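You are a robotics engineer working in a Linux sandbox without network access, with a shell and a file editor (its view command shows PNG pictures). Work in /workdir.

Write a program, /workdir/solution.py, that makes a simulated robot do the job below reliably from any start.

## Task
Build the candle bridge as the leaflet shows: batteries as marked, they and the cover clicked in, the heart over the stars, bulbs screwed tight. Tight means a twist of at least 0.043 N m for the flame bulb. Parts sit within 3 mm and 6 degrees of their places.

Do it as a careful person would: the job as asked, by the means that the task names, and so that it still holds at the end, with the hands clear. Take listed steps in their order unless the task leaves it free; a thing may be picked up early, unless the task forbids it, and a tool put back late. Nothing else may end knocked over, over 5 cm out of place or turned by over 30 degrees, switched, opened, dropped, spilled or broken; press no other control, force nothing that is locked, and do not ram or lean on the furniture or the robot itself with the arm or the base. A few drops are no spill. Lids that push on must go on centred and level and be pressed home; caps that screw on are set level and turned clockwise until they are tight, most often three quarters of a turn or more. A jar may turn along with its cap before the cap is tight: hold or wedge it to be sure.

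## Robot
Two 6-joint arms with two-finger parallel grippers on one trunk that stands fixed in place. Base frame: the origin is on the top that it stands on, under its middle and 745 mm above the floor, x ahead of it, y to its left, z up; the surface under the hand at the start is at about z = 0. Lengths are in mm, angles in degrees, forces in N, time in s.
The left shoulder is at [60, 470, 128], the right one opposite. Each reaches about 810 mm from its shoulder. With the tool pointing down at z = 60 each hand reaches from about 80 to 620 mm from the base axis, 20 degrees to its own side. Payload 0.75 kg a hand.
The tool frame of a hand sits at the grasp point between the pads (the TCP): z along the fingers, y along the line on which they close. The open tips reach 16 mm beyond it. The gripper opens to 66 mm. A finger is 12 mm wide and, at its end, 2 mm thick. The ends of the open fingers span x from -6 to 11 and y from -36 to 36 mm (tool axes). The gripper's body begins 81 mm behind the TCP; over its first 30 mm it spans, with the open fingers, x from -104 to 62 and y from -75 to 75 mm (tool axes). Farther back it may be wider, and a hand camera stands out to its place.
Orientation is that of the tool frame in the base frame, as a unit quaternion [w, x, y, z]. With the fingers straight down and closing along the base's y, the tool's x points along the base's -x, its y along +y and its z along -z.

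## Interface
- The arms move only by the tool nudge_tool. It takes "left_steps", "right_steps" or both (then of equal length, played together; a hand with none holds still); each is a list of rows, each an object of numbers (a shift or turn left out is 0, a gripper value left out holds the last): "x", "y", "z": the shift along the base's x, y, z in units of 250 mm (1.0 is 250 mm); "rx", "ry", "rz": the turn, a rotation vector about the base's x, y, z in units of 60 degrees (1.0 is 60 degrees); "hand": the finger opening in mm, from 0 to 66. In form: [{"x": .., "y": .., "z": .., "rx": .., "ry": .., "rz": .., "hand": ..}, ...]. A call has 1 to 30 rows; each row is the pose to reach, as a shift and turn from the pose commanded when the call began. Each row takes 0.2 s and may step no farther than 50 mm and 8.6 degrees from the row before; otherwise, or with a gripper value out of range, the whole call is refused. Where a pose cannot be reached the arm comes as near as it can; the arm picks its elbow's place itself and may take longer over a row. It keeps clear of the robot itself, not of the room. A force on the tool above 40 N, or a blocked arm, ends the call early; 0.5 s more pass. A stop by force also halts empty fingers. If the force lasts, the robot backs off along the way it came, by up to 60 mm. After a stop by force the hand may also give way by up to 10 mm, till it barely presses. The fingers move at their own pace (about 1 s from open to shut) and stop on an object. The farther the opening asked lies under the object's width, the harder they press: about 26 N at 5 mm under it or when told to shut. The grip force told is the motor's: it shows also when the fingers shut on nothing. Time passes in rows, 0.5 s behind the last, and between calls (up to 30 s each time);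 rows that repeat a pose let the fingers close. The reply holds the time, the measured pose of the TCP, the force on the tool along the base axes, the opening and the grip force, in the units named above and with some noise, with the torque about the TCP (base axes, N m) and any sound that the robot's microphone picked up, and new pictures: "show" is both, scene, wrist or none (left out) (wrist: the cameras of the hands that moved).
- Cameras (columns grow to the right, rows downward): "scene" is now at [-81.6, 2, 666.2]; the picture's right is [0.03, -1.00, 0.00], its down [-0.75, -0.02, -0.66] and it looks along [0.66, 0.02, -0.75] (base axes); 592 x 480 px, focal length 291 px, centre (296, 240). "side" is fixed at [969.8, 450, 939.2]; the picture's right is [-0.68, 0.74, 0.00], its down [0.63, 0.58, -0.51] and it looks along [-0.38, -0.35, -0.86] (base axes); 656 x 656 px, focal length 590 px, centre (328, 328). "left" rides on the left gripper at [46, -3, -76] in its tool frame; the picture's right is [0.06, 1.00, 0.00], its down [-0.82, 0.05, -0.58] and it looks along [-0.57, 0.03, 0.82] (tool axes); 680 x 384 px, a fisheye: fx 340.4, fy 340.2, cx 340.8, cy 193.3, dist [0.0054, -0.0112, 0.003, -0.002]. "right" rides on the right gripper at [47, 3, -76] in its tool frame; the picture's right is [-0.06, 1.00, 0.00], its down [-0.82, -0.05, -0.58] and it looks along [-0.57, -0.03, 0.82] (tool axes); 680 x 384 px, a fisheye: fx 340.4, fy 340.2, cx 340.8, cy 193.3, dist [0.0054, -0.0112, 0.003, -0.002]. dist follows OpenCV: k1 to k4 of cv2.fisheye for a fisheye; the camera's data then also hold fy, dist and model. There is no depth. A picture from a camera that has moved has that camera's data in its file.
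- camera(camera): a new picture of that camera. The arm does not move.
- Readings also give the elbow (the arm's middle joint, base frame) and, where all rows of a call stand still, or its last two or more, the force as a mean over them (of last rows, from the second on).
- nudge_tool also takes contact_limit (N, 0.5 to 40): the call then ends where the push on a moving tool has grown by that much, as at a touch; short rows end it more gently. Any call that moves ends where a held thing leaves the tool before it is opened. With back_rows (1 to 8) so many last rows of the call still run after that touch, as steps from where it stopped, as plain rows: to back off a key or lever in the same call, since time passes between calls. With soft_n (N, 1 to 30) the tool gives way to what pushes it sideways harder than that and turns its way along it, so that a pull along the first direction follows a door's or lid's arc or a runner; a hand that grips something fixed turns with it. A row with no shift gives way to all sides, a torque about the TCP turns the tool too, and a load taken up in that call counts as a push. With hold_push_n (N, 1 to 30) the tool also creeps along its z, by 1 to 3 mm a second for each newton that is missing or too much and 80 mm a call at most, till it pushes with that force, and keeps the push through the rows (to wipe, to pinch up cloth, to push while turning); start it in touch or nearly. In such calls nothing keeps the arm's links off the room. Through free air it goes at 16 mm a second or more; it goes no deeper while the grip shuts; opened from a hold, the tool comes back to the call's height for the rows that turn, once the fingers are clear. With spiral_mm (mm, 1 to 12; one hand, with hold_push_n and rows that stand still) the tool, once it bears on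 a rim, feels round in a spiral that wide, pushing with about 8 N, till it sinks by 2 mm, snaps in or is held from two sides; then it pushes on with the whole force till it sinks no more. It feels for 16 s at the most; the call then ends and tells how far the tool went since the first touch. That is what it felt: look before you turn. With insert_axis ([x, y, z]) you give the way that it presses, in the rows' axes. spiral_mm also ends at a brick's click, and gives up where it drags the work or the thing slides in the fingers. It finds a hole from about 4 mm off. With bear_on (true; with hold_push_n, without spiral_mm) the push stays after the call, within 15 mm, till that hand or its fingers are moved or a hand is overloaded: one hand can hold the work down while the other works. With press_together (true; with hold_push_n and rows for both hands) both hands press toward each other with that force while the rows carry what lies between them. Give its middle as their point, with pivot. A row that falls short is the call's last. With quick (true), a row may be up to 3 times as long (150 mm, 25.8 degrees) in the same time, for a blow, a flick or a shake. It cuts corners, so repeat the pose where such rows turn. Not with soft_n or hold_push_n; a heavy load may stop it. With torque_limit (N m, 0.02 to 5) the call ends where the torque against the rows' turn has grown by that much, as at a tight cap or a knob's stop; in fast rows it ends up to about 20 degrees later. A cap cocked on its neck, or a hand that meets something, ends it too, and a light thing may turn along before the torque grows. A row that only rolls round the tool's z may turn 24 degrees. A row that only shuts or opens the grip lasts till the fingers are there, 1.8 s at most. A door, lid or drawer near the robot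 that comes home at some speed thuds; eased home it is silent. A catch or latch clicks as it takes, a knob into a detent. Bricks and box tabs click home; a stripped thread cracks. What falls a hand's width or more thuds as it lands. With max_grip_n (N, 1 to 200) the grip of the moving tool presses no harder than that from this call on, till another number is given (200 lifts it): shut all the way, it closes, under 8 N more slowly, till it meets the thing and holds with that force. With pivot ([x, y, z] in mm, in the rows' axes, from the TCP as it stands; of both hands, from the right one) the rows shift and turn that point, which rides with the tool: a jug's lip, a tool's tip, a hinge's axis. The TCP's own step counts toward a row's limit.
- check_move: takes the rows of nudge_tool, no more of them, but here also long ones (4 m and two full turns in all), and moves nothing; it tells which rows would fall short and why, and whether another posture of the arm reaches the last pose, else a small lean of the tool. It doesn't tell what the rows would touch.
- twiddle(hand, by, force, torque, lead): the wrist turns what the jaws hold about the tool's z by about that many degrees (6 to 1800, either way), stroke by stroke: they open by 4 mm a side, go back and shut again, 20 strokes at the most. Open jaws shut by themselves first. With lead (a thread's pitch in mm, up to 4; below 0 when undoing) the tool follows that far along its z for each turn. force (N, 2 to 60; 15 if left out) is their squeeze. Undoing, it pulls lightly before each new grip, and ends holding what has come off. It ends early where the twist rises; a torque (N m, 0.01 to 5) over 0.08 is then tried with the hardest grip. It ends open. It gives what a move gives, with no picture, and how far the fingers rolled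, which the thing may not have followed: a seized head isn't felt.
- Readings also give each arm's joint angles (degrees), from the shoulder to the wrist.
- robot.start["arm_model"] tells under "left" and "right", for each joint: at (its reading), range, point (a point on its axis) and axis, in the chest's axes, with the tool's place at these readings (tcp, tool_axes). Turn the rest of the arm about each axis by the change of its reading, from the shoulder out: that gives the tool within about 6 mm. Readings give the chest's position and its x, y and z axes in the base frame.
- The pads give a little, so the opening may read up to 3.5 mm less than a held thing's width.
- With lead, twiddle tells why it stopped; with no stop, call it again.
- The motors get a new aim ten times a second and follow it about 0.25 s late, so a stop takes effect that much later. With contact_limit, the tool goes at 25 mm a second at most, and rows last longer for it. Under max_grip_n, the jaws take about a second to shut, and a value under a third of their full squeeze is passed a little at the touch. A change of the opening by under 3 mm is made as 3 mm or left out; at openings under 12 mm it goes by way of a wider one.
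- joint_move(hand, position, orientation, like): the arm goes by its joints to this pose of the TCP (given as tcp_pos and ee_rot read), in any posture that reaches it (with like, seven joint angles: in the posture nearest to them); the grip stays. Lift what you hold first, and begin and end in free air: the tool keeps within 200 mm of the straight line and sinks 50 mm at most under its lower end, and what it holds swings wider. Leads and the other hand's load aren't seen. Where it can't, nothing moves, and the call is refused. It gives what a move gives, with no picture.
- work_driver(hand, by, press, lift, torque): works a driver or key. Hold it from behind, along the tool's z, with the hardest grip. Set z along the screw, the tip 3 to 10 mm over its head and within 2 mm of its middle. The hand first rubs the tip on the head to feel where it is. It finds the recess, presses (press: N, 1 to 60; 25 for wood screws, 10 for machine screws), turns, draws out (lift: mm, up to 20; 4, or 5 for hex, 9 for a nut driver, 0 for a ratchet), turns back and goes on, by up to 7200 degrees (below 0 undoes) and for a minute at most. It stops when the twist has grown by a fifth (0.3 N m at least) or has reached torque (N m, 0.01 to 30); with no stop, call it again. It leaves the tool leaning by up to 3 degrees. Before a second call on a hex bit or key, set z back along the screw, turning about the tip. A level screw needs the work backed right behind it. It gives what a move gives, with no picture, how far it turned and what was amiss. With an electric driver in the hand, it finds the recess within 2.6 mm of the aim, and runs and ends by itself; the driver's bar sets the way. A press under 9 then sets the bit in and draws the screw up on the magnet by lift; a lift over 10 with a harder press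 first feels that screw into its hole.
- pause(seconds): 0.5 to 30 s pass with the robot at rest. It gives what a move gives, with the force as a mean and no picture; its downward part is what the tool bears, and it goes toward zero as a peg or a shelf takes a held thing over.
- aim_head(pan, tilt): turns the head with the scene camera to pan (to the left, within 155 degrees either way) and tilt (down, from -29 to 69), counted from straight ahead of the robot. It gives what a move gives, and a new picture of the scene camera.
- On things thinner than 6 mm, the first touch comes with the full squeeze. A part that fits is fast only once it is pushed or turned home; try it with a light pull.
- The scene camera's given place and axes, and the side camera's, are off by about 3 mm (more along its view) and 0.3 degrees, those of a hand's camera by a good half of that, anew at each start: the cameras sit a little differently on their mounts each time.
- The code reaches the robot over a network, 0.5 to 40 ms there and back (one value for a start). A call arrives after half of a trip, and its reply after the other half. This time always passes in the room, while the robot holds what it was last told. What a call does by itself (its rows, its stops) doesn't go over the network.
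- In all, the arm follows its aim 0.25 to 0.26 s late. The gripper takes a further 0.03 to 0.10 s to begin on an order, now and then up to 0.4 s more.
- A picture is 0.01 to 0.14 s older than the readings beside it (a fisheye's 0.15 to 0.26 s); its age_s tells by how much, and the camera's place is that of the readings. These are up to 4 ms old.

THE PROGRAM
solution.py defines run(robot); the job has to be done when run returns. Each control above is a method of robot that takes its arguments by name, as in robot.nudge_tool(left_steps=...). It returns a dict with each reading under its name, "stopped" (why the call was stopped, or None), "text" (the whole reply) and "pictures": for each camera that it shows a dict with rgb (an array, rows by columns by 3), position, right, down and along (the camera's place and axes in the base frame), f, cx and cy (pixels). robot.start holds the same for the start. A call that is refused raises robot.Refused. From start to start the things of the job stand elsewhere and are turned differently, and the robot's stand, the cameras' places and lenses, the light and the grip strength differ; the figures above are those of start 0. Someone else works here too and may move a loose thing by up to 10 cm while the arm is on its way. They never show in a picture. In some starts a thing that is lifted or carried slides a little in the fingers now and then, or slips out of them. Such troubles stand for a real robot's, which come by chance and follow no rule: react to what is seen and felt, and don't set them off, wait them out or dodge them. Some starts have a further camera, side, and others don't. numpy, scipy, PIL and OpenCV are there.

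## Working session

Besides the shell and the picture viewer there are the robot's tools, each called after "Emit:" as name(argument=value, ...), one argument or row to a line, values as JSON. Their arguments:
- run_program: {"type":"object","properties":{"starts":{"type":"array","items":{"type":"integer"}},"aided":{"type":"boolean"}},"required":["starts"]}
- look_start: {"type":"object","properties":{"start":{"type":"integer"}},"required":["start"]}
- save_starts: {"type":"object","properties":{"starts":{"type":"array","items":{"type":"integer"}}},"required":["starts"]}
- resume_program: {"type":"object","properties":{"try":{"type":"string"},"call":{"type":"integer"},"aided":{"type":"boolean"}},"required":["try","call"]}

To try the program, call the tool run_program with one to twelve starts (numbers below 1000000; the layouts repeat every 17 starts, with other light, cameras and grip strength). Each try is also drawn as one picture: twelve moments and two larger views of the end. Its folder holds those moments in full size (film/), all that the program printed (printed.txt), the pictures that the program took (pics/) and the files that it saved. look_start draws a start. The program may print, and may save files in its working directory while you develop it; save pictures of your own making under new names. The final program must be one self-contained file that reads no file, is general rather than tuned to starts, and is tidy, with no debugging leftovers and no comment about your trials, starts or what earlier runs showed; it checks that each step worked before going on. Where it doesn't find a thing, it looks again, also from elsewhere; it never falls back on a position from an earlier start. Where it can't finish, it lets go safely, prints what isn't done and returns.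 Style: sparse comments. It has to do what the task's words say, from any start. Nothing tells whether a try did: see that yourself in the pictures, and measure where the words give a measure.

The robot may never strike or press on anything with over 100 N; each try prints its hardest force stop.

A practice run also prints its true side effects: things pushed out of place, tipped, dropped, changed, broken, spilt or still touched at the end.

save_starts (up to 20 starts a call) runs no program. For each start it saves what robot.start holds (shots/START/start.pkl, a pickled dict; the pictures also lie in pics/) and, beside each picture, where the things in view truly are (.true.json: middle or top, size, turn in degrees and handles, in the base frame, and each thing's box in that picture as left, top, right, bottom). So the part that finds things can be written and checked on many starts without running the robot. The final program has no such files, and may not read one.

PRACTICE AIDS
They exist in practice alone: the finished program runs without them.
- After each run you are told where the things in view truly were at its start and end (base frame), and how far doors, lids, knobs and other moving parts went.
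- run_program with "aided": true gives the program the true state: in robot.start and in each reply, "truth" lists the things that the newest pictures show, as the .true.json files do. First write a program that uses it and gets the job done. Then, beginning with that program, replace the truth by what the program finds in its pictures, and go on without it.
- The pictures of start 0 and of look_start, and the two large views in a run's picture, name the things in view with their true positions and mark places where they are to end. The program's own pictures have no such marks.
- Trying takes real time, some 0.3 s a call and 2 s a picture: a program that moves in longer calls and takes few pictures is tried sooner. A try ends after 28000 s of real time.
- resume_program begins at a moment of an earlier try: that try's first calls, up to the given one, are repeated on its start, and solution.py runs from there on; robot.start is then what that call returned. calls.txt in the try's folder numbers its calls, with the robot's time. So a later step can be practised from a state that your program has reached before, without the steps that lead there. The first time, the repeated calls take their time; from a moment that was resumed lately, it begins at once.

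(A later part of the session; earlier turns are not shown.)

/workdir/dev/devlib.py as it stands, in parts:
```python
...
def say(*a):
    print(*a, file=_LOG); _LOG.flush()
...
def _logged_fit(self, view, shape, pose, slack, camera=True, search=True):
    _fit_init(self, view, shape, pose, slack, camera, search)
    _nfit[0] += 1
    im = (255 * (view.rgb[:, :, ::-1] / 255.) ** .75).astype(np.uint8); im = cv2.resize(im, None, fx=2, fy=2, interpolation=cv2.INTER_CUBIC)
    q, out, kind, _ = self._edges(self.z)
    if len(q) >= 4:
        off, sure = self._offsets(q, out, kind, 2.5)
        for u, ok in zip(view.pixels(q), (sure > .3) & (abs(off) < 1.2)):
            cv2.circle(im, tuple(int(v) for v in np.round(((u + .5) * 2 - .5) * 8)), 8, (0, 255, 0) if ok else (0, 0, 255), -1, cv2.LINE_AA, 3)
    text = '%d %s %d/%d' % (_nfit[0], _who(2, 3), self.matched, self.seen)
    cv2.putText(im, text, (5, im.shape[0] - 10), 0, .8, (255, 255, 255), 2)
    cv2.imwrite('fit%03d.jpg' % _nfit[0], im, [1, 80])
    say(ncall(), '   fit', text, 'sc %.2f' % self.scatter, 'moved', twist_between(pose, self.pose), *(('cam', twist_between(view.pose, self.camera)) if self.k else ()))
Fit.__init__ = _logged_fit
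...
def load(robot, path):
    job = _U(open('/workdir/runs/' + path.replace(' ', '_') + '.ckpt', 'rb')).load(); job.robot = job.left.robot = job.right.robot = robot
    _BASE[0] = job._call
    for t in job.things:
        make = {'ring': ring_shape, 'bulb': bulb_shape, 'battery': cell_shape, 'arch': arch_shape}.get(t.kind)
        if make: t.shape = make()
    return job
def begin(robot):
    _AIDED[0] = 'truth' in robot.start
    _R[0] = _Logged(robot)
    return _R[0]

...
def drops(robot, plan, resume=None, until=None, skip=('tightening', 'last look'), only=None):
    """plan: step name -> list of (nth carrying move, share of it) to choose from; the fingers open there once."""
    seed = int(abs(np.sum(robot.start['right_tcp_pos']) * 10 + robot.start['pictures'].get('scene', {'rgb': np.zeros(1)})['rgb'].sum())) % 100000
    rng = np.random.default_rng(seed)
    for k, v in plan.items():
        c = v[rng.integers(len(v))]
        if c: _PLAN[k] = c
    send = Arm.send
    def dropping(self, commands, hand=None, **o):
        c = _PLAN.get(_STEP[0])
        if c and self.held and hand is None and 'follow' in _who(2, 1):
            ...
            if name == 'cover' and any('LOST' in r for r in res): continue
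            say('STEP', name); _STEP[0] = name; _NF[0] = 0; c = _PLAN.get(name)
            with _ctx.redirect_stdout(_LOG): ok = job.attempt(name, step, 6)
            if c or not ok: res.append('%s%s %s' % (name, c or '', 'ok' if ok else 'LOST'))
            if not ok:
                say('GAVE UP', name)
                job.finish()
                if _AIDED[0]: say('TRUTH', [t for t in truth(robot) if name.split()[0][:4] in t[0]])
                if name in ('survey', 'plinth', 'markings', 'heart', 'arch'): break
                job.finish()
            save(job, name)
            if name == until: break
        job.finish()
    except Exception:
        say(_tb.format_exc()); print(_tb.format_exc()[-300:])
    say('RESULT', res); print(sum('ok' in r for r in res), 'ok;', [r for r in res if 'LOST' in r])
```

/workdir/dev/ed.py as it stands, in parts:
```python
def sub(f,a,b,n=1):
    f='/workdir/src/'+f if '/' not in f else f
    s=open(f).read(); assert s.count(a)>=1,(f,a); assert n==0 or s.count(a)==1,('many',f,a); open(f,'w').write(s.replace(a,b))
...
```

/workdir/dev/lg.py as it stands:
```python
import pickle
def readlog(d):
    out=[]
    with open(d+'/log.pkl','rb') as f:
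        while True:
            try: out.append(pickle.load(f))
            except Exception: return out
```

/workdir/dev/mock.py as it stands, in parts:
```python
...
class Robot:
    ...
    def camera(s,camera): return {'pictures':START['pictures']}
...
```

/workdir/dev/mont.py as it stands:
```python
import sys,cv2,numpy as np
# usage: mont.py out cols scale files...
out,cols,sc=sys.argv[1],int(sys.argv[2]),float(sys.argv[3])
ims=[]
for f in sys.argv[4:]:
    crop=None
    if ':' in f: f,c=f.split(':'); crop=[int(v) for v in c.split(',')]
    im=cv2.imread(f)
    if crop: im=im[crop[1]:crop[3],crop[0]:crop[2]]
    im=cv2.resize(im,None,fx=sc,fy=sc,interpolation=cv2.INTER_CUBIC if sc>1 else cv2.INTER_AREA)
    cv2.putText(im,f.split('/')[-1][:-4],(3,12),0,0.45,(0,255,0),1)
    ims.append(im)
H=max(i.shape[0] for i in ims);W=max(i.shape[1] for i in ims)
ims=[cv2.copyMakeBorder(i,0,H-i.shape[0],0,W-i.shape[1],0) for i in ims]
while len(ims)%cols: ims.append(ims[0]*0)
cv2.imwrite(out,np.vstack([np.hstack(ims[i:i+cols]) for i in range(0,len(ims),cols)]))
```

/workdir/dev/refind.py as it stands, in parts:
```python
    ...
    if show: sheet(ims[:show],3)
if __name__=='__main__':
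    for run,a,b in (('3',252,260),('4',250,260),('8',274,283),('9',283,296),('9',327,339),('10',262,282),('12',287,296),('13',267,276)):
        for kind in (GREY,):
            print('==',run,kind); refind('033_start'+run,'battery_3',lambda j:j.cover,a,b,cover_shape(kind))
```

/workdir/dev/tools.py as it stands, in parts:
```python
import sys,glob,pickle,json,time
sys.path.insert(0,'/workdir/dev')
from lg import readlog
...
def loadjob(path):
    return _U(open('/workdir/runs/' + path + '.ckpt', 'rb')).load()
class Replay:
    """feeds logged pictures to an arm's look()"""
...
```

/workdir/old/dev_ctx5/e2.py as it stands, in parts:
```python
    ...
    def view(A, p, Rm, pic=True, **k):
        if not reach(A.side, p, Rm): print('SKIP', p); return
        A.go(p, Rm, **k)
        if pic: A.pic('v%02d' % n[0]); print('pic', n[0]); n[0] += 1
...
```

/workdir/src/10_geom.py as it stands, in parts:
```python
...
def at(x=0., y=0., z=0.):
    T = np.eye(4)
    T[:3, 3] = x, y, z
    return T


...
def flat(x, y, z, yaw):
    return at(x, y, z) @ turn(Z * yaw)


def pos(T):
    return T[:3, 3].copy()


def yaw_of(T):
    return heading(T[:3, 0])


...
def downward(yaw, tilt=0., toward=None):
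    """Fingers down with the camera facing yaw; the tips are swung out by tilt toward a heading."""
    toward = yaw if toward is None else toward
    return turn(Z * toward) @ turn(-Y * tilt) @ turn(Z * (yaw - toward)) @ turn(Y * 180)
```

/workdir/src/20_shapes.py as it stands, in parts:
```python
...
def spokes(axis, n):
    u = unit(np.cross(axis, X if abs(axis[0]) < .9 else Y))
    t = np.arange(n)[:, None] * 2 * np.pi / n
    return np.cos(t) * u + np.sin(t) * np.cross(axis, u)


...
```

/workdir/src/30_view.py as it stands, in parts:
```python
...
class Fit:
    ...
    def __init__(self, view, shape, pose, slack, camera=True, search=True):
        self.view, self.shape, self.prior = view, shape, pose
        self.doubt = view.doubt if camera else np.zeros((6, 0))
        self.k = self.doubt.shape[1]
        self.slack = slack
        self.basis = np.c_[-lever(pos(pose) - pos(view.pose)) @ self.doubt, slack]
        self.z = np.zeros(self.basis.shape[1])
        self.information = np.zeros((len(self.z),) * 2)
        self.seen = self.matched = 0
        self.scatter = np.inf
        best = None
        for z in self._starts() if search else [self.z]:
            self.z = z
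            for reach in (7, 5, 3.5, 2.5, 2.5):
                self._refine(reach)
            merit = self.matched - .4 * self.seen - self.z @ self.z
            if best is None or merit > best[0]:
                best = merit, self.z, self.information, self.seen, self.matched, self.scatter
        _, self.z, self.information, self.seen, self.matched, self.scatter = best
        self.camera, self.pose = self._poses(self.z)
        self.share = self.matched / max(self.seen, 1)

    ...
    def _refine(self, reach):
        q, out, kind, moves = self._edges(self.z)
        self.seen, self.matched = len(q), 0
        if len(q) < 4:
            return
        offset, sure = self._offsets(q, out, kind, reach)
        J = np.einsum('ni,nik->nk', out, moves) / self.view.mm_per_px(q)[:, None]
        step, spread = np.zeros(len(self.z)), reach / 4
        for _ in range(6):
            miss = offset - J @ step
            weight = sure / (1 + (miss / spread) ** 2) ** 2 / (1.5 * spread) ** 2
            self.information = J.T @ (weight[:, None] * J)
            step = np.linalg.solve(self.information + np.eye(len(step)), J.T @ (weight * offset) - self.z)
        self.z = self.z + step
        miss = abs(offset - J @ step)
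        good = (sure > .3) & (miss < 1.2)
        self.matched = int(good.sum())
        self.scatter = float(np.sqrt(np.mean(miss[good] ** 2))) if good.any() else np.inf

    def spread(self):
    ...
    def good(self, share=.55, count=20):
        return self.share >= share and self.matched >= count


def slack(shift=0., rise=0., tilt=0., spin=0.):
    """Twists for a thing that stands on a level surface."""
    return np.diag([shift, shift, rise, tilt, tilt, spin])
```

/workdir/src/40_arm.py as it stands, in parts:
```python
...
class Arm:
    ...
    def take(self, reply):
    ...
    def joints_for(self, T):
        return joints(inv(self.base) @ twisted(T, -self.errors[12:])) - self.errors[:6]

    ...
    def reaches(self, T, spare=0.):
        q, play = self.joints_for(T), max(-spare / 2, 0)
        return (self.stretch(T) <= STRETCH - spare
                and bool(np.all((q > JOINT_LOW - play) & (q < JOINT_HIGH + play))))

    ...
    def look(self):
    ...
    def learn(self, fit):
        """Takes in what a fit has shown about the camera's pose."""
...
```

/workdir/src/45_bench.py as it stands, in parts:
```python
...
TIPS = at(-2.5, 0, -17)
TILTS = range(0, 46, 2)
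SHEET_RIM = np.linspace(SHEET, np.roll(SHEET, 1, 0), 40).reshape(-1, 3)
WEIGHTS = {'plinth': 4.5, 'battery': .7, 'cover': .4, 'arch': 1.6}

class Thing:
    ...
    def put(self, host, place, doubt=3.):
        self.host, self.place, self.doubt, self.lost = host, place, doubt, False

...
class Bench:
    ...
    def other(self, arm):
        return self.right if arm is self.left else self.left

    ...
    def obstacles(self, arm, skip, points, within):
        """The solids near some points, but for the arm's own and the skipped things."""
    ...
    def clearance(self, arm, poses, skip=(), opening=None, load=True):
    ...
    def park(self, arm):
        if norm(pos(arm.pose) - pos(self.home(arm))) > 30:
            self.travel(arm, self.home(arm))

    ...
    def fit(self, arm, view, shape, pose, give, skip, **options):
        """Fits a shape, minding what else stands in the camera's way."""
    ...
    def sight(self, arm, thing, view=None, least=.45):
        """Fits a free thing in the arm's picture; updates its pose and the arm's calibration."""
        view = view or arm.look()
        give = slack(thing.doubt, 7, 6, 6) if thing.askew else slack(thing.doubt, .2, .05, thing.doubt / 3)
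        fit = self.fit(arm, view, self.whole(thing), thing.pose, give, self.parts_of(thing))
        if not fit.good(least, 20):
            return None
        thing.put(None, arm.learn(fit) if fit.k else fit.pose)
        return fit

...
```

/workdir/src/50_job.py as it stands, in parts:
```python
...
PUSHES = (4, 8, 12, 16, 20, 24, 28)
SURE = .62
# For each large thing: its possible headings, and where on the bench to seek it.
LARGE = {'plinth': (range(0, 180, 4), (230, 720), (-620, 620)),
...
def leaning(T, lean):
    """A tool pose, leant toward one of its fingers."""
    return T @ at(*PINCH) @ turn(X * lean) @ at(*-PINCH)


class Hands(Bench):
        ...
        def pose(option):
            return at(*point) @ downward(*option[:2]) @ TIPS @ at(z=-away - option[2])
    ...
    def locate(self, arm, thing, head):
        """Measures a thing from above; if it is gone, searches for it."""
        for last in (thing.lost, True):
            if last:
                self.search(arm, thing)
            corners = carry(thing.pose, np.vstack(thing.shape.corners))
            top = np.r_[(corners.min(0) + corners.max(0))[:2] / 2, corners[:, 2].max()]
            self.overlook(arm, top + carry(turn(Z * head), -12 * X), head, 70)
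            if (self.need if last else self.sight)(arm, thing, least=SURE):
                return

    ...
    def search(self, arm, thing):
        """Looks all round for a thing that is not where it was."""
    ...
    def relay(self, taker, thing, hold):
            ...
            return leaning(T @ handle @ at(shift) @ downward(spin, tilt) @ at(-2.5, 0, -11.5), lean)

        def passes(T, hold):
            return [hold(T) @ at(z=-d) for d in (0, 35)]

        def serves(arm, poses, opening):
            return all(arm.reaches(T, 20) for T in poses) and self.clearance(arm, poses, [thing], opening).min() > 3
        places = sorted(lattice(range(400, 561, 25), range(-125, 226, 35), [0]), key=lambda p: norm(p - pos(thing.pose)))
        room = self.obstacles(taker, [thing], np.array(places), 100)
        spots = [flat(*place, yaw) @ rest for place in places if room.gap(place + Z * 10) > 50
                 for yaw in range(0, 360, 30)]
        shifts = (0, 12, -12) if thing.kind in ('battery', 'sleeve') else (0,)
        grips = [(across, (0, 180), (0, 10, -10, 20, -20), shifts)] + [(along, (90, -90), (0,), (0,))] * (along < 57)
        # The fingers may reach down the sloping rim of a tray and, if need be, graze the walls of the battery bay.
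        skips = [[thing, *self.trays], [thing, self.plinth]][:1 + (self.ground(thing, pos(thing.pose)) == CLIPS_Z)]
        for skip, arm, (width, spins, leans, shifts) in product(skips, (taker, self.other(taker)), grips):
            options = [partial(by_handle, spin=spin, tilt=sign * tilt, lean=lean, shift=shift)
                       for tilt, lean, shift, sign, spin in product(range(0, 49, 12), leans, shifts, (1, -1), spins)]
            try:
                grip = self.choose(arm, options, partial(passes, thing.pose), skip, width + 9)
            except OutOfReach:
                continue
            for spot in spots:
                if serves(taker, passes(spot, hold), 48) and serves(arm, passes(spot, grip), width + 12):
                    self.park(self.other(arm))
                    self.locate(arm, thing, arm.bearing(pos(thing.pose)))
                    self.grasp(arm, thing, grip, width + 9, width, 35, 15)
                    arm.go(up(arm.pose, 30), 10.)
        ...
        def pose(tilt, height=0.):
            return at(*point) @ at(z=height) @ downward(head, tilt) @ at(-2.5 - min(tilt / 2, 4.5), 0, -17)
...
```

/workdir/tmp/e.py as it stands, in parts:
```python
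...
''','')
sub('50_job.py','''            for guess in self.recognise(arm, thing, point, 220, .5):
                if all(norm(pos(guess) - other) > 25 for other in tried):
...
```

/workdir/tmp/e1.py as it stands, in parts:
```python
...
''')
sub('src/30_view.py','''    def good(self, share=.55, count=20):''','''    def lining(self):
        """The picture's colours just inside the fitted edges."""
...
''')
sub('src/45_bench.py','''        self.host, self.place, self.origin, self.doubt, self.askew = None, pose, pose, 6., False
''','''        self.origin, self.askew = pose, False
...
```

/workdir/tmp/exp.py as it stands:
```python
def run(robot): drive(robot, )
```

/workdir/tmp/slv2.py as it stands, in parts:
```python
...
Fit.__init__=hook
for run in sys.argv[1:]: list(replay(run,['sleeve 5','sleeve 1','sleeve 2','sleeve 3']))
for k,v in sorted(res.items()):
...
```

```bash
cd /workdir && cat > dev/t57.py <<'E'
import sys; sys.path.insert(0,'/workdir/dev')
from tools import *
import tools; g=tools.__dict__
job=loadjob('034_start57/battery_2')
cell=job.cells[2]; cell.put(None,flat(382,98,13,81)); 
print(pos(job.plinth.pose),yaw_of(job.plinth.pose))
for arm in job.arms:
  for spin in (90,-90):
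    for tilt in (-36,-24,-12,0,12,24,36):
      out=[]
      for lean in (0,-15,15):
        T=leaning(cell.pose@downward(spin,tilt)@at(-2.5,0,-11.5),lean)
        P=[T,T@at(z=-35)]
        out.append((arm.reaches(T,2),np.round(job.clearance(arm,P,[cell,*job.trays,job.other(arm)],59),1)))
      print(arm.side,spin,tilt,out,np.round(arm.joints_for(T)))
E
python3 dev/t57.py
```

```text
[326.24  73.1   -0.41] 92.67673918451794
left 90 -36 [(True, array([-4.3, -4.5])), (True, array([-11.4,  -4.1])), (True, array([-7.1, -4.7]))] [-65.  31.  95.  46.  56.  92.]
left 90 -24 [(True, array([-4.5, -4.2])), (True, array([-6.7,  1.5])), (True, array([-4.4, -2.1]))] [-61.  33.  88.  31.  61. 109.]
left 90 -12 [(True, array([-3.5,  1.1])), (True, array([-3.2,  5.1])), (True, array([-4.5, -1.8]))] [-57.  36.  79.  19.  69. 123.]
left 90 0 [(True, array([-4.4,  6.8])), (True, array([-1.5,  8.6])), (True, array([-4.7,  1. ]))] [-54.  41.  68.  10.  81. 133.]
left 90 12 [(True, array([-1.8, 12.9])), (True, array([ 1.9, 16.2])), (True, array([-4.7,  4.8]))] [-51.  49.  54.   3.  95. 140.]
left 90 24 [(True, array([ 2.9, 17.8])), (True, array([ 1.7, 23.6])), (True, array([-4.2, -7.8]))] [-48.  60.  35.  -4. 112. 144.]
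left 90 36 [(True, array([ 4.4, 11.1])), (True, array([ 2.2, 29.5])), (False, array([-6.8, -3.9]))] [-46.  73.  12. -11. 131. 144.]
left -90 -36 [(True, array([ 4.4, 11.8])), (False, array([-6.4, -4.3])), (True, array([ 2.2, 29.5]))] [-37.  53.  54. -31.  97. -30.]
left -90 -24 [(True, array([ 4.9, 18.9])), (True, array([ 1.2, -6.8])), (True, array([ 1.7, 23.6]))] [-38.  43.  67. -26.  82. -27.]
left -90 -12 [(True, array([ 4. , 12.9])), (True, array([-2.5,  5.1])), (True, array([ 1.9, 16.2]))] [-41.  35.  79. -21.  68. -25.]
left -90 0 [(True, array([-0.1,  6.8])), (True, array([-4.9,  1.4])), (True, array([2.1, 8.6]))] [-44.  29.  90. -16.  52. -26.]
left -90 12 [(True, array([-3.8,  1.1])), (True, array([-4.7, -1.2])), (True, array([-2.6,  5.1]))] [-47.  24. 100.  -8.  37. -31.]
left -90 24 [(True, array([-4.5, -4.2])), (True, array([-2.4, -1.8])), (True, array([-4.4,  1.7]))] [-50.  20. 109.   9.  23. -46.]
left -90 36 [(True, array([-4.4, -4.5])), (True, array([-2.8, -4.7])), (True, array([-8.7, -0.3]))] [-54.  19. 116.  57.  14. -93.]
right 90 -36 [(False, array([-34.1, -32. ])), (False, array([-33.6, -36.5])), (True, array([-12.2, -12.8]))] [ 71.  55.  51. -40.  56. -89.]
right 90 -24 [(False, array([-19.4, -17.5])), (False, array([-27. , -26.2])), (True, array([-4.4, -2.1]))] [  67.   55.   44.  -23.   60. -100.]
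right 90 -12 [(False, array([-3.5,  0.3])), (False, array([-6.6, -5. ])), (True, array([-4.5, -1.8]))] [  63.   59.   35.   -9.   68. -108.]
right 90 0 [(False, array([-4.4,  6.8])), (False, array([-1.5,  6.7])), (False, array([-4.7,  1. ]))] [  59.   71.   11.    4.   84. -111.]
right 90 12 [(False, array([-1.8, 12.9])), (False, array([ 1.9, 16.2])), (False, array([-4.7,  4.8]))] [  56.   71.   11.   15.   89. -113.]
right 90 24 [(False, array([ 2.9, 17.8])), (False, array([ 1.7, 23.6])), (False, array([-4.2, 11.2]))] [  52.   73.   11.   26.   94. -113.]
right 90 36 [(False, array([ 4.4, 24.6])), (False, array([ 2.2, 29.5])), (False, array([-0.6, 17.3]))] [  50.   75.   11.   37.   98. -112.]
right -90 -36 [(False, array([ 4.4, 24.6])), (False, array([ 0.1, 17.8])), (False, array([ 2.2, 29.5]))] [ 54.  75.  11.  25. 123.  67.]
right -90 -24 [(False, array([ 4.9, 18.9])), (False, array([ 1.7, 13.8])), (False, array([ 1.7, 23.6]))] [ 56.  74.  11.  14. 119.  67.]
right -90 -12 [(False, array([ 4. , 12.9])), (False, array([-2.5,  7.6])), (False, array([ 1.9, 16.2]))] [ 59.  72.  11.   4. 115.  68.]
right -90 0 [(False, array([-0.1,  6.8])), (False, array([-4.9,  1.4])), (False, array([2.1, 7.9]))] [ 62.  72.  11.  -7. 111.  70.]
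right -90 12 [(False, array([-3.8,  1.1])), (True, array([-4.7, -1.2])), (False, array([-4.4, -3.8]))] [ 66.  72.  11. -18. 108.  73.]
right -90 24 [(False, array([-16.8, -14.8])), (True, array([-2.4, -1.8])), (False, array([-24.5, -23.8]))] [ 69.  73.  11. -29. 105.  76.]
right -90 36 [(False, array([-36.9, -34.8])), (True, array([ -9.7, -10.3])), (False, array([-31.5, -33.6]))] [ 72.  75.  11. -40. 103.  80.]
```

```bash
cd /workdir && cat > dev/shares.py <<'E'
import re,glob,sys,numpy as np,collections
D=collections.defaultdict(list)
for f in sorted(sum([glob.glob('runs/%s_start*/notes.txt'%r) for r in sys.argv[1:]],[])):
    prev=''
    for l in open(f):
        if l.startswith('STEP'): cur=l.split()[1]
        m=re.match(r'\d+ +fit (\d+) (\S+) (\d+)/(\d+)',l)
        if m:
            who=m[2]
            if who=='fit<sight<need' and 'grasp' in prev: who='grasp'
            if who in('grasp','fit<sight<locate'): D[cur,who].append((int(m[3])/max(1,int(m[4])),int(m[4]),f[5:16],m[1]))
        elif 'miss' in l: prev=l
for k,v in D.items():
    v.sort(); print(k,len(v),'median %.2f'%v[len(v)//2][0],' '.join('%.2f/%d(%s:%s)'%(a,b,c[-2:],d) for a,b,c,d in v[:9]))
E
python3 dev/shares.py 030 031 034; grep -n "STEP cover" -A75 runs/034_start59/notes.txt | cut -c1-170
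```

```text
('plinth', 'fit<sight<locate') 86 median 1.00 0.20/222(22:9) 0.26/235(35:9) 0.28/240(62:14) 0.87/232(41:9) 0.97/239(19:7) 0.97/230(34:10) 0.97/232(36:11) 0.98/244(61:11) 0.98/235(49:9)
('plinth', 'grasp') 50 median 0.97 0.15/171(62:13) 0.16/171(22:8) 0.17/183(35:8) 0.23/210(41:8) 0.87/230(41:10) 0.91/202(19:8) 0.91/205(23:8) 0.94/203(37:8) 0.94/205(21:8)
('battery', 'fit<sight<locate') 121 median 1.00 0.48/56(47:15) 0.62/68(17:16) 0.85/48(57:76) 0.89/47(57:80) 0.91/43(57:79) 0.93/43(57:75) 0.93/45(57:77) 0.95/66(56:29) 0.96/68(17:29)
('battery', 'grasp') 113 median 0.99 0.56/68(17:28) 0.85/66(34:34) 0.90/68(39:14) 0.91/64(53:30) 0.91/68(47:27) 0.92/64(18:30) 0.94/66(29:30) 0.94/66(49:32) 0.94/68(17:30)
('cover', 'fit<sight<locate') 37 median 0.85 0.38/135(36:39) 0.56/163(59:42) 0.68/139(17:53) 0.71/143(59:40) 0.75/121(21:37) 0.79/139(26:42) 0.80/123(25:40) 0.80/139(39:39) 0.81/125(49:39)
('cover', 'grasp') 38 median 0.86 0.39/145(36:38) 0.68/133(59:41) 0.78/146(55:38) 0.79/145(47:53) 0.80/146(50:42) 0.81/145(17:54) 0.81/145(49:40) 0.82/146(22:42) 0.82/131(59:82)
('arch', 'fit<sight<locate') 40 median 0.94 0.60/296(39:57) 0.71/295(39:54) 0.72/297(39:66) 0.74/296(39:68) 0.77/296(39:71) 0.88/295(41:53) 0.90/295(24:48) 0.91/294(28:53) 0.92/295(34:52)
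('arch', 'grasp') 39 median 0.87 0.31/131(39:56) 0.34/257(39:64) 0.35/133(39:70) 0.79/172(49:52) 0.82/174(50:56) 0.83/131(58:51) 0.84/129(35:57) 0.84/164(37:50) 0.84/269(21:50)
('ring', 'fit<sight<locate') 175 median 0.88 0.78/102(50:78) 0.80/101(31:72) 0.80/101(37:58) 0.80/102(41:85) 0.80/102(50:68) 0.81/105(60:78) 0.81/102(24:70) 0.82/100(19:70) 0.82/101(31:62)
('ring', 'grasp') 175 median 0.89 0.79/106(53:90) 0.81/106(39:94) 0.81/107(19:71) 0.81/107(36:77) 0.81/107(61:72) 0.82/106(17:87) 0.82/106(21:69) 0.82/106(41:76) 0.82/106(50:79)
('sleeve', 'fit<sight<locate') 175 median 0.97 0.91/106(56:121) 0.91/105(58:151) 0.92/105(22:162) 0.92/105(47:125) 0.92/105(54:132) 0.92/106(39:173) 0.92/106(56:142) 0.93/103(19:120) 0.93/103(51:125)
('sleeve', 'grasp') 175 median 0.81 0.75/107(39:174) 0.76/108(45:125) 0.76/109(28:126) 0.76/109(36:127) 0.76/109(61:122) 0.76/106(34:158) 0.76/106(37:151) 0.77/107(50:149) 0.77/107(58:141)
('bulb', 'fit<sight<locate') 215 median 1.00 1.00/32(23:210) 1.00/33(19:266) 1.00/33(19:267) 1.00/33(19:268) 1.00/33(19:269) 1.00/33(19:270) 1.00/33(21:233) 1.00/33(23:232) 1.00/33(39:183)
('bulb', 'grasp') 167 median 1.00 0.92/71(28:197) 0.96/68(31:197) 0.97/70(48:187) 0.97/72(52:184) 0.99/72(49:187) 0.99/73(17:210) 0.99/75(36:233) 1.00/64(47:176) 1.00/64(47:220)
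('heart', 'fit<sight<locate') 11 median 0.94 0.91/295(60:55) 0.92/293(55:48) 0.94/297(54:48) 0.94/297(62:108) 0.94/292(53:64) 0.94/296(58:48) 0.94/288(56:48) 0.95/290(51:51) 0.96/294(52:48)
158:STEP cover
159-158 choose overlook<locate [25.8  0.   0. ]
160-159 travel<overlook<locate miss [-0.4 -2.  -2.1] r [ 496.1 -261.4  109.4] F [13.6  7.1 -0.9] tq 0.02 open 28.7   
161-160 fingers 66.0 r [ 495.9 -262.7  109.8] F [14.1  7.  -0.3] tq 0.02 open 65.7   
162-161    fit 40 fit<sight<locate 102/143 sc 0.47 moved [ 2.9  5.  -0.  -0.  -0.  -0.2] cam [-0.  -0.5  1.   0.1  0.1  0. ]
163-161 choose posture<fit_cover {'spin': 0, 'tilt': 10}
164-161 choose fit_cover<drive -9
165-163 travel<grasp<fit_cover miss [0.5 0.2 0.6] r [ 491.6 -248.6   60.3] F [-13.5  -7.7  -1.1] tq -0.00 open 65.7   
166-164    fit 41 fit<sight<need 90/133 sc 0.43 moved [-0.9  1.7  0.1 -0.  -0.   0.4] cam [ 0.3 -0.5 -2.3  0.1 -0.  -0. ]
167-165 fingers 30 r [ 492.  -248.9   58. ] F [-6.7 -3.8  0.8] tq -0.02 open 29.7   
168-166 settle True [-0.3 -0.7 -0.3 -0.   0.3 -0.1] r [ 489.8 -247.7   59.4] F [-5.7 -3.6 -3.4] tq 0.00 open 29.7   
169-167 glide<go<grasp miss [-0.6 -0.2  0.4] r [ 485.  -251.2   34.9] F [7.9 4.8 1. ] tq -0.04 open 29.7   
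170-173 settle False [ 1.5 -0.8  2.1  0.1 -0.2  0.1] r [ 486.3 -252.4   32.7] F [-2.4 -1.3 -2. ] tq 0.02 open 29.7   
171-174 fingers 0 r [ 486.5 -252.4   33. ] F [-3.1 -1.4 -1.7] tq -0.02 open 0.0   
172-174 TROUBLE grasp<fit_cover<drive<<module> missed the cover
173-176 fingers 30.8 r [ 486.8 -252.3   32.9] F [ 2.3  1.4 -0.6] tq -0.02 open 31.0   
174-178 glide<withdraw<recover miss [1.8 1.3 0.7] r [ 488.8 -250.9   57.6] F [ 2.3  1.4 -5.7] tq 0.05 open 31.0   
175-179 glide<withdraw<recover miss [1.8 0.9 1.5] r [ 490.6 -249.9   83.1] F [ 1.5  0.9 -5.6] tq -0.03 open 31.0   
176-180 glide<withdraw<recover miss [0.4 0.6 0.6] r [ 491.  -249.3  107.7] F [ 1.8  1.3 -5.8] tq 0.02 open 31.0   
177-181 glide<withdraw<recover miss [0.6 0.3 0.6] r [ 491.7 -249.   132.2] F [ 1.6  1.3 -5.4] tq 0.02 open 31.0   
178-181 choose overlook<locate [178.6   8.    0. ]
179-182 travel<overlook<locate miss [2.3 0.3 1. ] r [ 508.3 -253.7  112.1] F [14.2  7.   0.7] tq -0.02 open 31.0   
180-183 fingers 66.0 r [ 508.1 -253.8  112.5] F [ 4.4  2.6 -2.2] tq -0.02 open 66.0   
181-184    fit 42 fit<sight<locate 92/163 sc 0.46 moved [-16.    1.1  -0.   -0.    0.    0. ] cam [ 0.5 -0.   0.2  0.  -0.1  0. ]
182-184 choose overlook<recognise [27.  0.  0.]
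183-187 travel<overlook<recognise miss [0.1 0.3 0.4] r [ 436.2 -277.7  197.4] F [12.4  6.5  3.6] tq 0.01 open 66.0   
184-188    fit 43 recognise<search<locate 114/149 sc 0.60 moved [-28.    0.4   1.4  -0.5   2.6   0.9]
185-188    fit 44 recognise<search<locate 95/153 sc 0.50 moved [-25.    2.4   3.9   0.1   7.1   0.2]
186-188    fit 45 recognise<search<locate 65/202 sc 0.52 moved [-16.5   1.   -5.5  -0.4   4.1   1.7]
187-188    fit 46 recognise<search<locate 49/150 sc 0.32 moved [  2.2 -46.4  11.8  -1.   -9.   -2.1]
188-188    fit 47 recognise<search<locate 106/145 sc 0.55 moved [26.5  0.1  3.  -2.9 -3.2 -0.6]
189-188    fit 48 recognise<search<locate 89/146 sc 0.54 moved [27.   0.2  9.8  1.8  1.8  1.6]
190-188    fit 49 recognise<search<locate 47/152 sc 0.36 moved [ 2.2  9.2  1.2 -0.3  8.7  0.1]
191-188    fit 50 recognise<search<locate 61/183 sc 0.49 moved [ -0.7 -36.1   4.9   1.3  -0.2  -2.4]
192-188    fit 51 recognise<search<locate 43/151 sc 0.49 moved [11.  -4.8  3.7 -4.2 -3.9  8.2]
193-188    fit 52 recognise<search<locate 42/161 sc 0.45 moved [ 11.8   1.8   2.4 -10.5  -1.    4.6]
194-188 choose overlook<recognise [55.2  0.   0. ]
195-189 travel<overlook<recognise miss [-0.9  1.8  1.7] r [ 409.7 -262.6  108.7] F [0.8 0.8 4.3] tq -0.01 open 66.0   
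196-190    fit 53 recognise<search<locate 83/142 sc 0.55 moved [19.4  0.5 -1.  -0.9  0.9  0.8]
197-190    fit 54 recognise<search<locate 83/152 sc 0.56 moved [23.2 -0.5  5.5  3.2  4.1  0. ]
198-190    fit 55 recognise<search<locate 103/151 sc 0.52 moved [-21.6  -0.3   0.2  -0.6   0.4   0.3]
199-190    fit 56 recognise<search<locate 104/152 sc 0.44 moved [-22.    1.6  -3.1   1.7   1.2   0. ]
200-190 choose overlook<recognise [35.9  0.   0. ]
201-191 travel<overlook<recognise miss [-0.9 -0.6  0.5] r [ 395.2 -227.3  197.5] F [ 1.7  1.1 -5.2] tq -0.00 open 66.0   
202-192    fit 57 recognise<search<locate 105/127 sc 0.51 moved [-14.4   2.2  -4.3   3.7  -8.2  -0.4]
203-192    fit 58 recognise<search<locate 96/127 sc 0.44 moved [-16.9   1.5   1.3  -3.2   0.1   0.1]
204-192    fit 59 recognise<search<locate 102/119 sc 0.56 moved [35.8 -1.4 -4.2  5.7 -9.3 -0.3]
205-192    fit 60 recognise<search<locate 22/92 sc 0.53 moved [ -2.1 -22.4   2.1  -2.8  -2.1  -3.5]
206-192    fit 61 recognise<search<locate 60/136 sc 0.49 moved [ 1.2 -0.3  3.3  0.5 -2.6 -0. ]
207-192    fit 62 recognise<search<locate 40/109 sc 0.50 moved [ -0.1 -22.8   5.7   0.2   5.5   0.9]
208-192    fit 63 recognise<search<locate 13/159 sc 0.49 moved [17.6  6.6  6.2 -6.1 -3.1  7.7]
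209-192    fit 64 recognise<search<locate 20/177 sc 0.64 moved [ 4.4 -0.8  1.4  0.6  2.6 -8.1]
210-192    fit 65 recognise<search<locate 34/180 sc 0.52 moved [14.8  6.9  5.2  9.2 -3.   9.8]
211-192    fit 66 recognise<search<locate 54/179 sc 0.37 moved [ 13.7   9.6  12.8  -3.5 -12.    9. ]
212-192 choose overlook<recognise [20.9  0.   0. ]
213-193 travel<overlook<recognise miss [-1.9 -2.7  0.9] r [ 387.5 -347.   197.9] F [2.  0.3 4. ] tq -0.03 open 66.0   
214-194    fit 67 recognise<search<locate 159/175 sc 0.39 moved [ 3.3  2.1 -4.2 -1.3 -0.7 -0.3]
215-194    fit 68 recognise<search<locate 157/176 sc 0.37 moved [ 3.6  2.4 -4.9 -1.  -0.9 -0.4]
216-194    fit 69 recognise<search<locate 80/176 sc 0.35 moved [-16.9   0.5  -2.8  -1.7   0.   -0.1]
217-194    fit 70 recognise<search<locate 99/176 sc 0.46 moved [-36.    3.3  -5.8   4.9  14.3   3.9]
218-194    fit 71 recognise<search<locate 95/151 sc 0.36 moved [25.7 -0.2  3.5 -4.8 -1.1 -0.5]
219-194    fit 72 recognise<search<locate 95/151 sc 0.36 moved [25.8  0.2  2.6 -4.5 -0.6 -0.3]
220-194    fit 73 recognise<search<locate 50/186 sc 0.33 moved [-4.2 -2.  -2.5 -0.6 -2.2 -1.4]
221-194    fit 74 recognise<search<locate 83/176 sc 0.45 moved [-9.9 -6.8  7.3 -2.6 -6.7 -4.3]
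222-194    fit 75 recognise<search<locate 50/88 sc 0.26 moved [10.3  0.4  1.2 -2.9 -1.4 -0.6]
223-194    fit 76 recognise<search<locate 56/89 sc 0.27 moved [10.2  0.2  1.7 -3.2 -1.3 -0.6]
224-194 choose overlook<recognise [33.  0.  0.]
225-195 travel<overlook<recognise miss [ 1.1 -1.1  0.8] r [ 374.5 -267.4  107.8] F [1.  0.7 4. ] tq 0.02 open 66.0   
226-196    fit 77 recognise<search<locate 59/139 sc 0.50 moved [ 9.6  1.2  0.2 -6.3 -0.9 -0.5]
227-196    fit 78 recognise<search<locate 60/143 sc 0.48 moved [-1.6  2.4  1.4  1.5  4.7  0.1]
228-196    fit 79 recognise<search<locate 130/184 sc 0.56 moved [16.1 -1.1 -0.7 -0.6  0.3  0. ]
229-196    fit 80 recognise<search<locate 129/183 sc 0.47 moved [16.  -1.3 -0.4 -0.   0.3 -0.1]
230-196 choose overlook<locate [178.6   0.    0. ]
231-200 travel<overlook<locate miss [ 1.4 -1.9  1. ] r [ 440.7 -256.4  111.9] F [1.6 0.7 3.9] tq 0.05 open 66.0   
232-201    fit 81 fit<sight<need 119/138 sc 0.50 moved [-0.   1.6 -0.2 -1.7 -0.2 -0. ] cam [-0.  -0.1  0.  -0.   0.   0. ]
233-201 choose posture<fit_cover {'spin': 0, 'tilt': 10}
```

```bash
cd /workdir && cat dev/ed.py dev/go.sh dev/build.sh; python3 - <<'E'
import sys; sys.path.insert(0,'dev')
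from ed import sub
sub('src/30_view.py',"""        self.seen = self.matched = 0
        self.scatter = np.inf
""","""        self.seen = self.matched = self.weakest = 0
""")
sub('src/30_view.py',"""                best = merit, self.z, self.information, self.seen, self.matched, self.scatter
        _, self.z, self.information, self.seen, self.matched, self.scatter = best
""","""                best = merit, self.z, self.information, self.seen, self.matched, self.weakest
        _, self.z, self.information, self.seen, self.matched, self.weakest = best
""")
sub('src/30_view.py',"""        self.scatter = float(np.sqrt(np.mean(miss[good] ** 2))) if good.any() else np.inf
""","""        # The share of matches among the edges that face the direction which is worst borne out.
        facing = (out @ self.view.pose[:3, :3].T @ spokes(Z, 16).T) ** 4
        self.weakest = ((good @ facing + .5) / (facing.sum(0) + 1)).min()
""")
E
sed -i "s/'sc %.2f' % self.scatter/'wk %.2f' % self.weakest/" dev/devlib.py
cat > dev/weak.py <<'E'
import sys,re; sys.path.insert(0,'/workdir/dev')
from tools import *
from multiprocessing import Pool
PREV={'cover':'battery_3','battery 1':'markings','battery 3':'battery_2','arch':'heart','ring 5':'arch','sleeve 5':'ring_3','bulb 5':'sleeve_3'}
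def one(run):
    out=[]
    L=readlog('/workdir/runs/'+run)
    for step,prev in PREV.items():
        try: job=loadjob(run+'/'+prev)
        except Exception: continue
        k=step.split()[0]
        thing={'cover':job.cover,'arch':job.arch}.get(k) or (job.cells[int(step[-1])-1] if k=='battery' else job.parts[k][4])
        arm=job.left if k in('ring','sleeve','bulb') else job.right
        arm.robot=Replay(); n=0; res=[]
        for name,kw,r in L[job._call+1:]:
            if r and arm.side+'_tcp_pos' in r: arm.take(r)
            if name=='camera' and kw['camera']==arm.side:
                arm.robot.rep=r; v=arm.look()
                f=job.fit(arm,v,thing.shape,thing.pose,slack(thing.doubt,.2,.05,thing.doubt/3),[thing])
                res.append((round(f.share,2),round(float(f.weakest),2)))
                if f.good(SURE): thing.put(None,arm.learn(f))
                n+=1
                if n==2 or not f.good(SURE): break
        out.append((step,run,res))
    return out
if __name__=='__main__':
    runs=[os.path.basename(d) for r in sys.argv[1:] for d in sorted(glob.glob('/workdir/runs/%s_start*'%r))]
    with Pool(4) as p: R=sum(p.map(one,runs),[])
    for step in PREV:
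        for k in (0,1):
            v=sorted((res[k][1],res[k][0],run[-2:]) for s,run,res in R if s==step and len(res)>k)
            print(step,k,len(v),'median',v[len(v)//2][:2],v[:6])
E
nproc; time python3 dev/weak.py 031 034
```

```text
def sub(f,a,b,n=1):
    f='/workdir/src/'+f if '/' not in f else f
    s=open(f).read(); assert s.count(a)>=1,(f,a); assert n==0 or s.count(a)==1,('many',f,a); open(f,'w').write(s.replace(a,b))
def between(f,a,b,new):
    """replace from the start of a up to (not including) b"""
    f='/workdir/src/'+f if '/' not in f else f
    s=open(f).read(); i=s.index(a); j=s.index(b,i+1) if b else len(s); open(f,'w').write(s[:i]+new+s[j:])
#!/bin/bash
# go.sh "kwargs for drive"  -> builds a dev solution
cd /workdir; echo "def run(robot): drive(robot, $1)" > tmp/exp.py; dev/build.sh tmp/exp.py
#!/bin/bash
# build.sh            -> final solution;  build.sh exp.py -> library + logger + experiment
cd /workdir
out=solution.py; : > $out
for f in src/*.py; do cat $f >> $out; printf '\n\n' >> $out; done
if [ -n "$1" ]; then cat dev/logger.py dev/devlib.py $1 >> $out; else python3 - <<'P'
s=open('/workdir/solution.py').read().rstrip('\n')+'\n'; open('/workdir/solution.py','w').write(s)
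P
fi
python3 -m py_compile $out && echo built
2
cover 0 23 median (0.78, 0.88) [(0.57, 0.71, '59'), (0.6, 0.82, '35'), (0.68, 0.81, '49'), (0.69, 0.81, '36'), (0.7, 0.87, '62'), (0.71, 0.8, '39')]
cover 1 23 median (0.55, 0.86) [(0.15, 0.68, '59'), (0.32, 0.39, '36'), (0.43, 0.78, '55'), (0.44, 0.79, '47'), (0.46, 0.86, '48'), (0.47, 0.8, '50')]
battery 1 0 24 median (0.96, 1.0) [(0.91, 0.98, '35'), (0.91, 0.98, '56'), (0.91, 0.99, '59'), (0.92, 0.99, '55'), (0.93, 0.99, '36'), (0.93, 0.99, '48')]
battery 1 1 24 median (0.95, 1.0) [(0.84, 0.9, '39'), (0.9, 0.99, '48'), (0.93, 0.98, '53'), (0.93, 0.98, '60'), (0.93, 0.99, '45'), (0.93, 0.99, '50')]
battery 3 0 24 median (0.86, 0.98) [(0.77, 1.0, '39'), (0.8, 0.98, '57'), (0.81, 0.95, '56'), (0.81, 0.97, '35'), (0.81, 0.98, '52'), (0.81, 1.0, '59')]
battery 3 1 24 median (0.79, 0.94) [(0.74, 0.98, '45'), (0.74, 0.98, '57'), (0.75, 0.91, '53'), (0.75, 0.97, '62'), (0.77, 0.95, '47'), (0.77, 0.95, '50')]
arch 0 11 median (0.91, 0.96) [(0.83, 0.94, '62'), (0.85, 0.92, '60'), (0.88, 0.95, '61'), (0.89, 0.94, '55'), (0.91, 0.94, '51'), (0.91, 0.96, '54')]
arch 1 11 median (0.78, 0.83) [(0.42, 0.87, '61'), (0.67, 0.84, '62'), (0.71, 0.85, '55'), (0.71, 0.87, '56'), (0.76, 0.89, '53'), (0.78, 0.83, '58')]
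ring 5 0 23 median (0.78, 0.85) [(0.74, 0.8, '37'), (0.74, 0.85, '35'), (0.75, 0.84, '60'), (0.77, 0.8, '50'), (0.77, 0.82, '48'), (0.77, 0.83, '51')]
ring 5 1 23 median (0.82, 0.91) [(0.79, 0.89, '60'), (0.79, 0.9, '56'), (0.79, 0.91, '44'), (0.79, 0.91, '54'), (0.8, 0.87, '41'), (0.8, 0.9, '51')]
sleeve 5 0 23 median (0.93, 0.96) [(0.86, 0.92, '47'), (0.86, 0.93, '45'), (0.86, 0.96, '34'), (0.88, 0.93, '56'), (0.88, 0.95, '52'), (0.89, 0.97, '54')]
sleeve 5 1 23 median (0.77, 0.91) [(0.7, 0.89, '58'), (0.71, 0.88, '48'), (0.71, 0.88, '50'), (0.72, 0.9, '59'), (0.73, 0.9, '37'), (0.74, 0.9, '39')]
bulb 5 0 23 median (0.97, 1.0) [(0.94, 1.0, '36'), (0.94, 1.0, '37'), (0.94, 1.0, '39'), (0.94, 1.0, '49'), (0.96, 1.0, '47'), (0.96, 1.0, '48')]
bulb 5 1 23 median (0.97, 1.0) [(0.97, 1.0, '34'), (0.97, 1.0, '35'), (0.97, 1.0, '36'), (0.97, 1.0, '37'), (0.97, 1.0, '39'), (0.97, 1.0, '41')]
real	0m56.573s
user	1m45.372s
sys	0m5.106s
```

```bash
cd /workdir && python3 - <<'E'
import sys; sys.path.insert(0,'dev')
from ed import sub
sub('50_job.py',"SURE = .62\n","")
sub('45_bench.py',"TILTS = range(0, 46, 2)\n","TILTS = range(0, 46, 2)\nSURE = .62\n")
sub('45_bench.py',"        if not fit.good(least, 20):\n            return None\n","        if not fit.good(least, 20) or least >= SURE and fit.weakest < .3:\n            return None\n")
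sub('50_job.py',"""                self.search(arm, thing)
            corners""","""                self.search(arm, thing)
                self.park(self.other(arm))
            corners""")
sub('50_job.py',"""            return all(arm.reaches(T, 20) for T in poses) and self.clearance(arm, poses, [thing], opening).min() > 3
""","""            return (all(arm.reaches(T, 20) for T in poses)
                    and self.clearance(arm, poses, [thing, *self.arms], opening).min() > 3)
""")
sub('50_job.py',"room = self.obstacles(taker, [thing], np.array(places), 100)","room = self.obstacles(taker, [thing, *self.arms], np.array(places), 100)")
sub('50_job.py',"partial(passes, thing.pose), skip, width + 9)","partial(passes, thing.pose), [*skip, *self.arms], width + 9)")
E
cat > tmp/exp56.py <<'E'
def run(robot):
    robot = begin(robot)
    job = load(robot, '034_start56/bulb 3'); arm = job.left
    _sys.path.insert(0, '/workdir/dev')
    from lg import readlog
    L = readlog('/workdir/runs/034_start56')
    def shot(tag):
        for cam in ('left', 'scene'):
            r = robot.camera(camera=cam); cv2.imwrite('%s_%s.png' % (tag, cam), r['pictures'][cam]['rgb'][:, :, ::-1])
            say(tag, cam, [(t['name'], t['centre'], t['yaw'], t['tilt']) for t in r.get('truth', []) if 'bulb' in t['name'] and t['centre'][2] > 215])
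    for i in range(1294, 1304):
        name, kw, old = L[i]
        r = getattr(robot, name)(**kw)
        say(i, name, r['t'], old['t'], r['left_tcp_pos'], old['left_tcp_pos'], r['left_opening'], old['left_opening'])
        if i >= 1296: shot('c%d' % i)
E
dev/build.sh tmp/exp56.py; cat dev/logger.py
```

```text
built

import pickle as _pk, time as _tm
class _Logged:
    def __init__(s, robot):
        s._r = robot; s.start = robot.start; s.Refused = robot.Refused; s._f = open('log.pkl', 'wb'); s.n = 0
        _pk.dump(('start', {}, robot.start), s._f)
    def note(s, tag, **k):
        _pk.dump(('note:' + tag, k, None), s._f); s._f.flush()
    def __getattr__(s, name):
        fn = getattr(s._r, name)
        def call(**k):
            rep = fn(**k); s.n += 1
            _pk.dump((name, k, rep), s._f); s._f.flush()
            return rep
        return call
```

Emit:
resume_program(
  try="034_start56",
  call=1293,
  aided=true,
)

```text
start 56: the program ran to its end; ended at 2313 s after 26 calls; force stops 0; side effects: none; picture: runs/035_start56/film.png
truly, at the start (base frame, mm): candle plinth middle [449.0, 59.0, 21.0], turned 79.0 degrees; stepped arch middle [491.0, -349.0, 101.0], turned -177.0 degrees; drip ring middle [611.0, 314.0, 10.0], turned 89.0 degrees; candle sleeve middle [613.0, 389.0, 37.0], turned 89.0 degrees; drip ring middle [547.0, 316.0, 10.0], turned 89.0 degrees; candle sleeve middle [549.0, 391.0, 37.0], turned 89.0 degrees; drip ring middle [483.0, 317.0, 10.0], turned 89.0 degrees; candle sleeve middle [485.0, 392.0, 37.0], turned 89.0 degrees; drip ring middle [419.0, 319.0, 10.0], turned 89.0 degrees; candle sleeve middle [421.0, 394.0, 37.0], turned 89.0 degrees; drip ring middle [355.0, 321.0, 10.0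], turned 89.0 degrees; candle sleeve middle [357.0, 396.0, 37.0], turned 89.0 degrees; blue battery middle [597.0, -182.0, 17.0], turned 93.0 degrees; blue battery middle [527.0, -186.0, 17.0], turned 93.0 degrees; blue battery middle [457.0, -190.0, 17.0], turned 93.0 degrees; battery cover middle [486.0, -272.0, 15.0], turned -177.0 degrees
truly, at the end (base frame, mm): candle plinth middle [319.0, 55.0, 21.0], turned 87.0 degrees; stepped arch middle [318.0, 55.0, 121.0], turned 87.0 degrees; drip ring middle [318.0, 56.0, 153.0], turned 5.0 degrees; candle sleeve middle [319.0, 56.0, 183.0], turned 0.0 degrees; drip ring middle [315.0, -4.0, 118.0], turned 13.0 degrees; candle sleeve middle [315.0, -4.0, 148.0], turned 11.0 degrees; drip ring middle [321.0, 115.0, 118.0], turned 20.0 degrees; candle sleeve middle [321.0, 116.0, 148.0], turned 18.0 degrees; drip ring middle [313.0, -64.0, 83.0], turned -1.0 degrees; candle sleeve middle [313.0, -64.0, 113.0], turned 14.0 degrees; drip ring middle [324.0, 176.0, 83.0], turned 19.0 degrees; candle sleeve middle [324.0, 176.0, 113.0], turned 21.0 degrees; blue battery middle [322.0, 116.0, 21.0], turned 87.0 degrees; blue battery middle [319.0, 55.0, 21.0], turned 87.0 degrees; blue battery middle [316.0, -6.0, 21.0], turned 87.0 degrees; battery cover middle [319.0, 55.0, 48.0], turned 87.0 degrees
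```

```bash
cd /workdir; cat runs/035_start56/notes.txt | cut -c1-220; cd runs/035_start56 && python3 ../../dev/mont.py ../../tmp/m.png 3 1.0 c1296_left.png c1297_left.png c1298_left.png c1300_left.png c1301_left.png c1303_left.png
```

```text
1294 nudge_tool 2295.0 2294.7 [317.1, 52.7, 243.3] [317.3, 52.3, 243.8] 18.0 18.0
1295 nudge_tool 2296.5 2296.3 [317.0, 52.8, 243.1] [317.0, 52.8, 243.8] 18.0 18.0
1296 nudge_tool 2299.3 2299.1 [316.2, 52.4, 243.4] [316.2, 52.5, 245.5] 18.0 18.9
c1296 left []
c1296 scene []
1297 nudge_tool 2301.8 2301.5 [315.5, 53.3, 244.4] [315.7, 53.9, 245.6] 18.0 18.9
c1297 left []
c1297 scene []
1298 nudge_tool 2304.3 2303.8 [316.0, 53.3, 244.5] [316.2, 52.9, 245.3] 18.0 18.9
c1298 left []
c1298 scene []
1299 nudge_tool 2306.7 2306.2 [316.7, 53.1, 244.3] [316.2, 52.9, 245.5] 18.0 18.9
c1299 left []
c1299 scene []
1300 nudge_tool 2309.2 2308.5 [316.5, 53.2, 244.2] [316.3, 53.3, 245.5] 18.0 18.9
c1300 left []
c1300 scene []
1301 nudge_tool 2310.6 2309.8 [317.0, 52.6, 242.8] [316.9, 52.7, 244.1] 18.0 18.9
c1301 left []
c1301 scene []
1302 joint_move 2311.5 2310.6 [317.0, 52.6, 242.8] [316.9, 52.7, 244.1] 18.0 18.9
c1302 left []
c1302 scene []
1303 nudge_tool 2312.9 2311.9 [317.0, 52.6, 243.0] [317.2, 52.2, 244.2] 28.2 27.9
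c1303 left []
c1303 scene []
```

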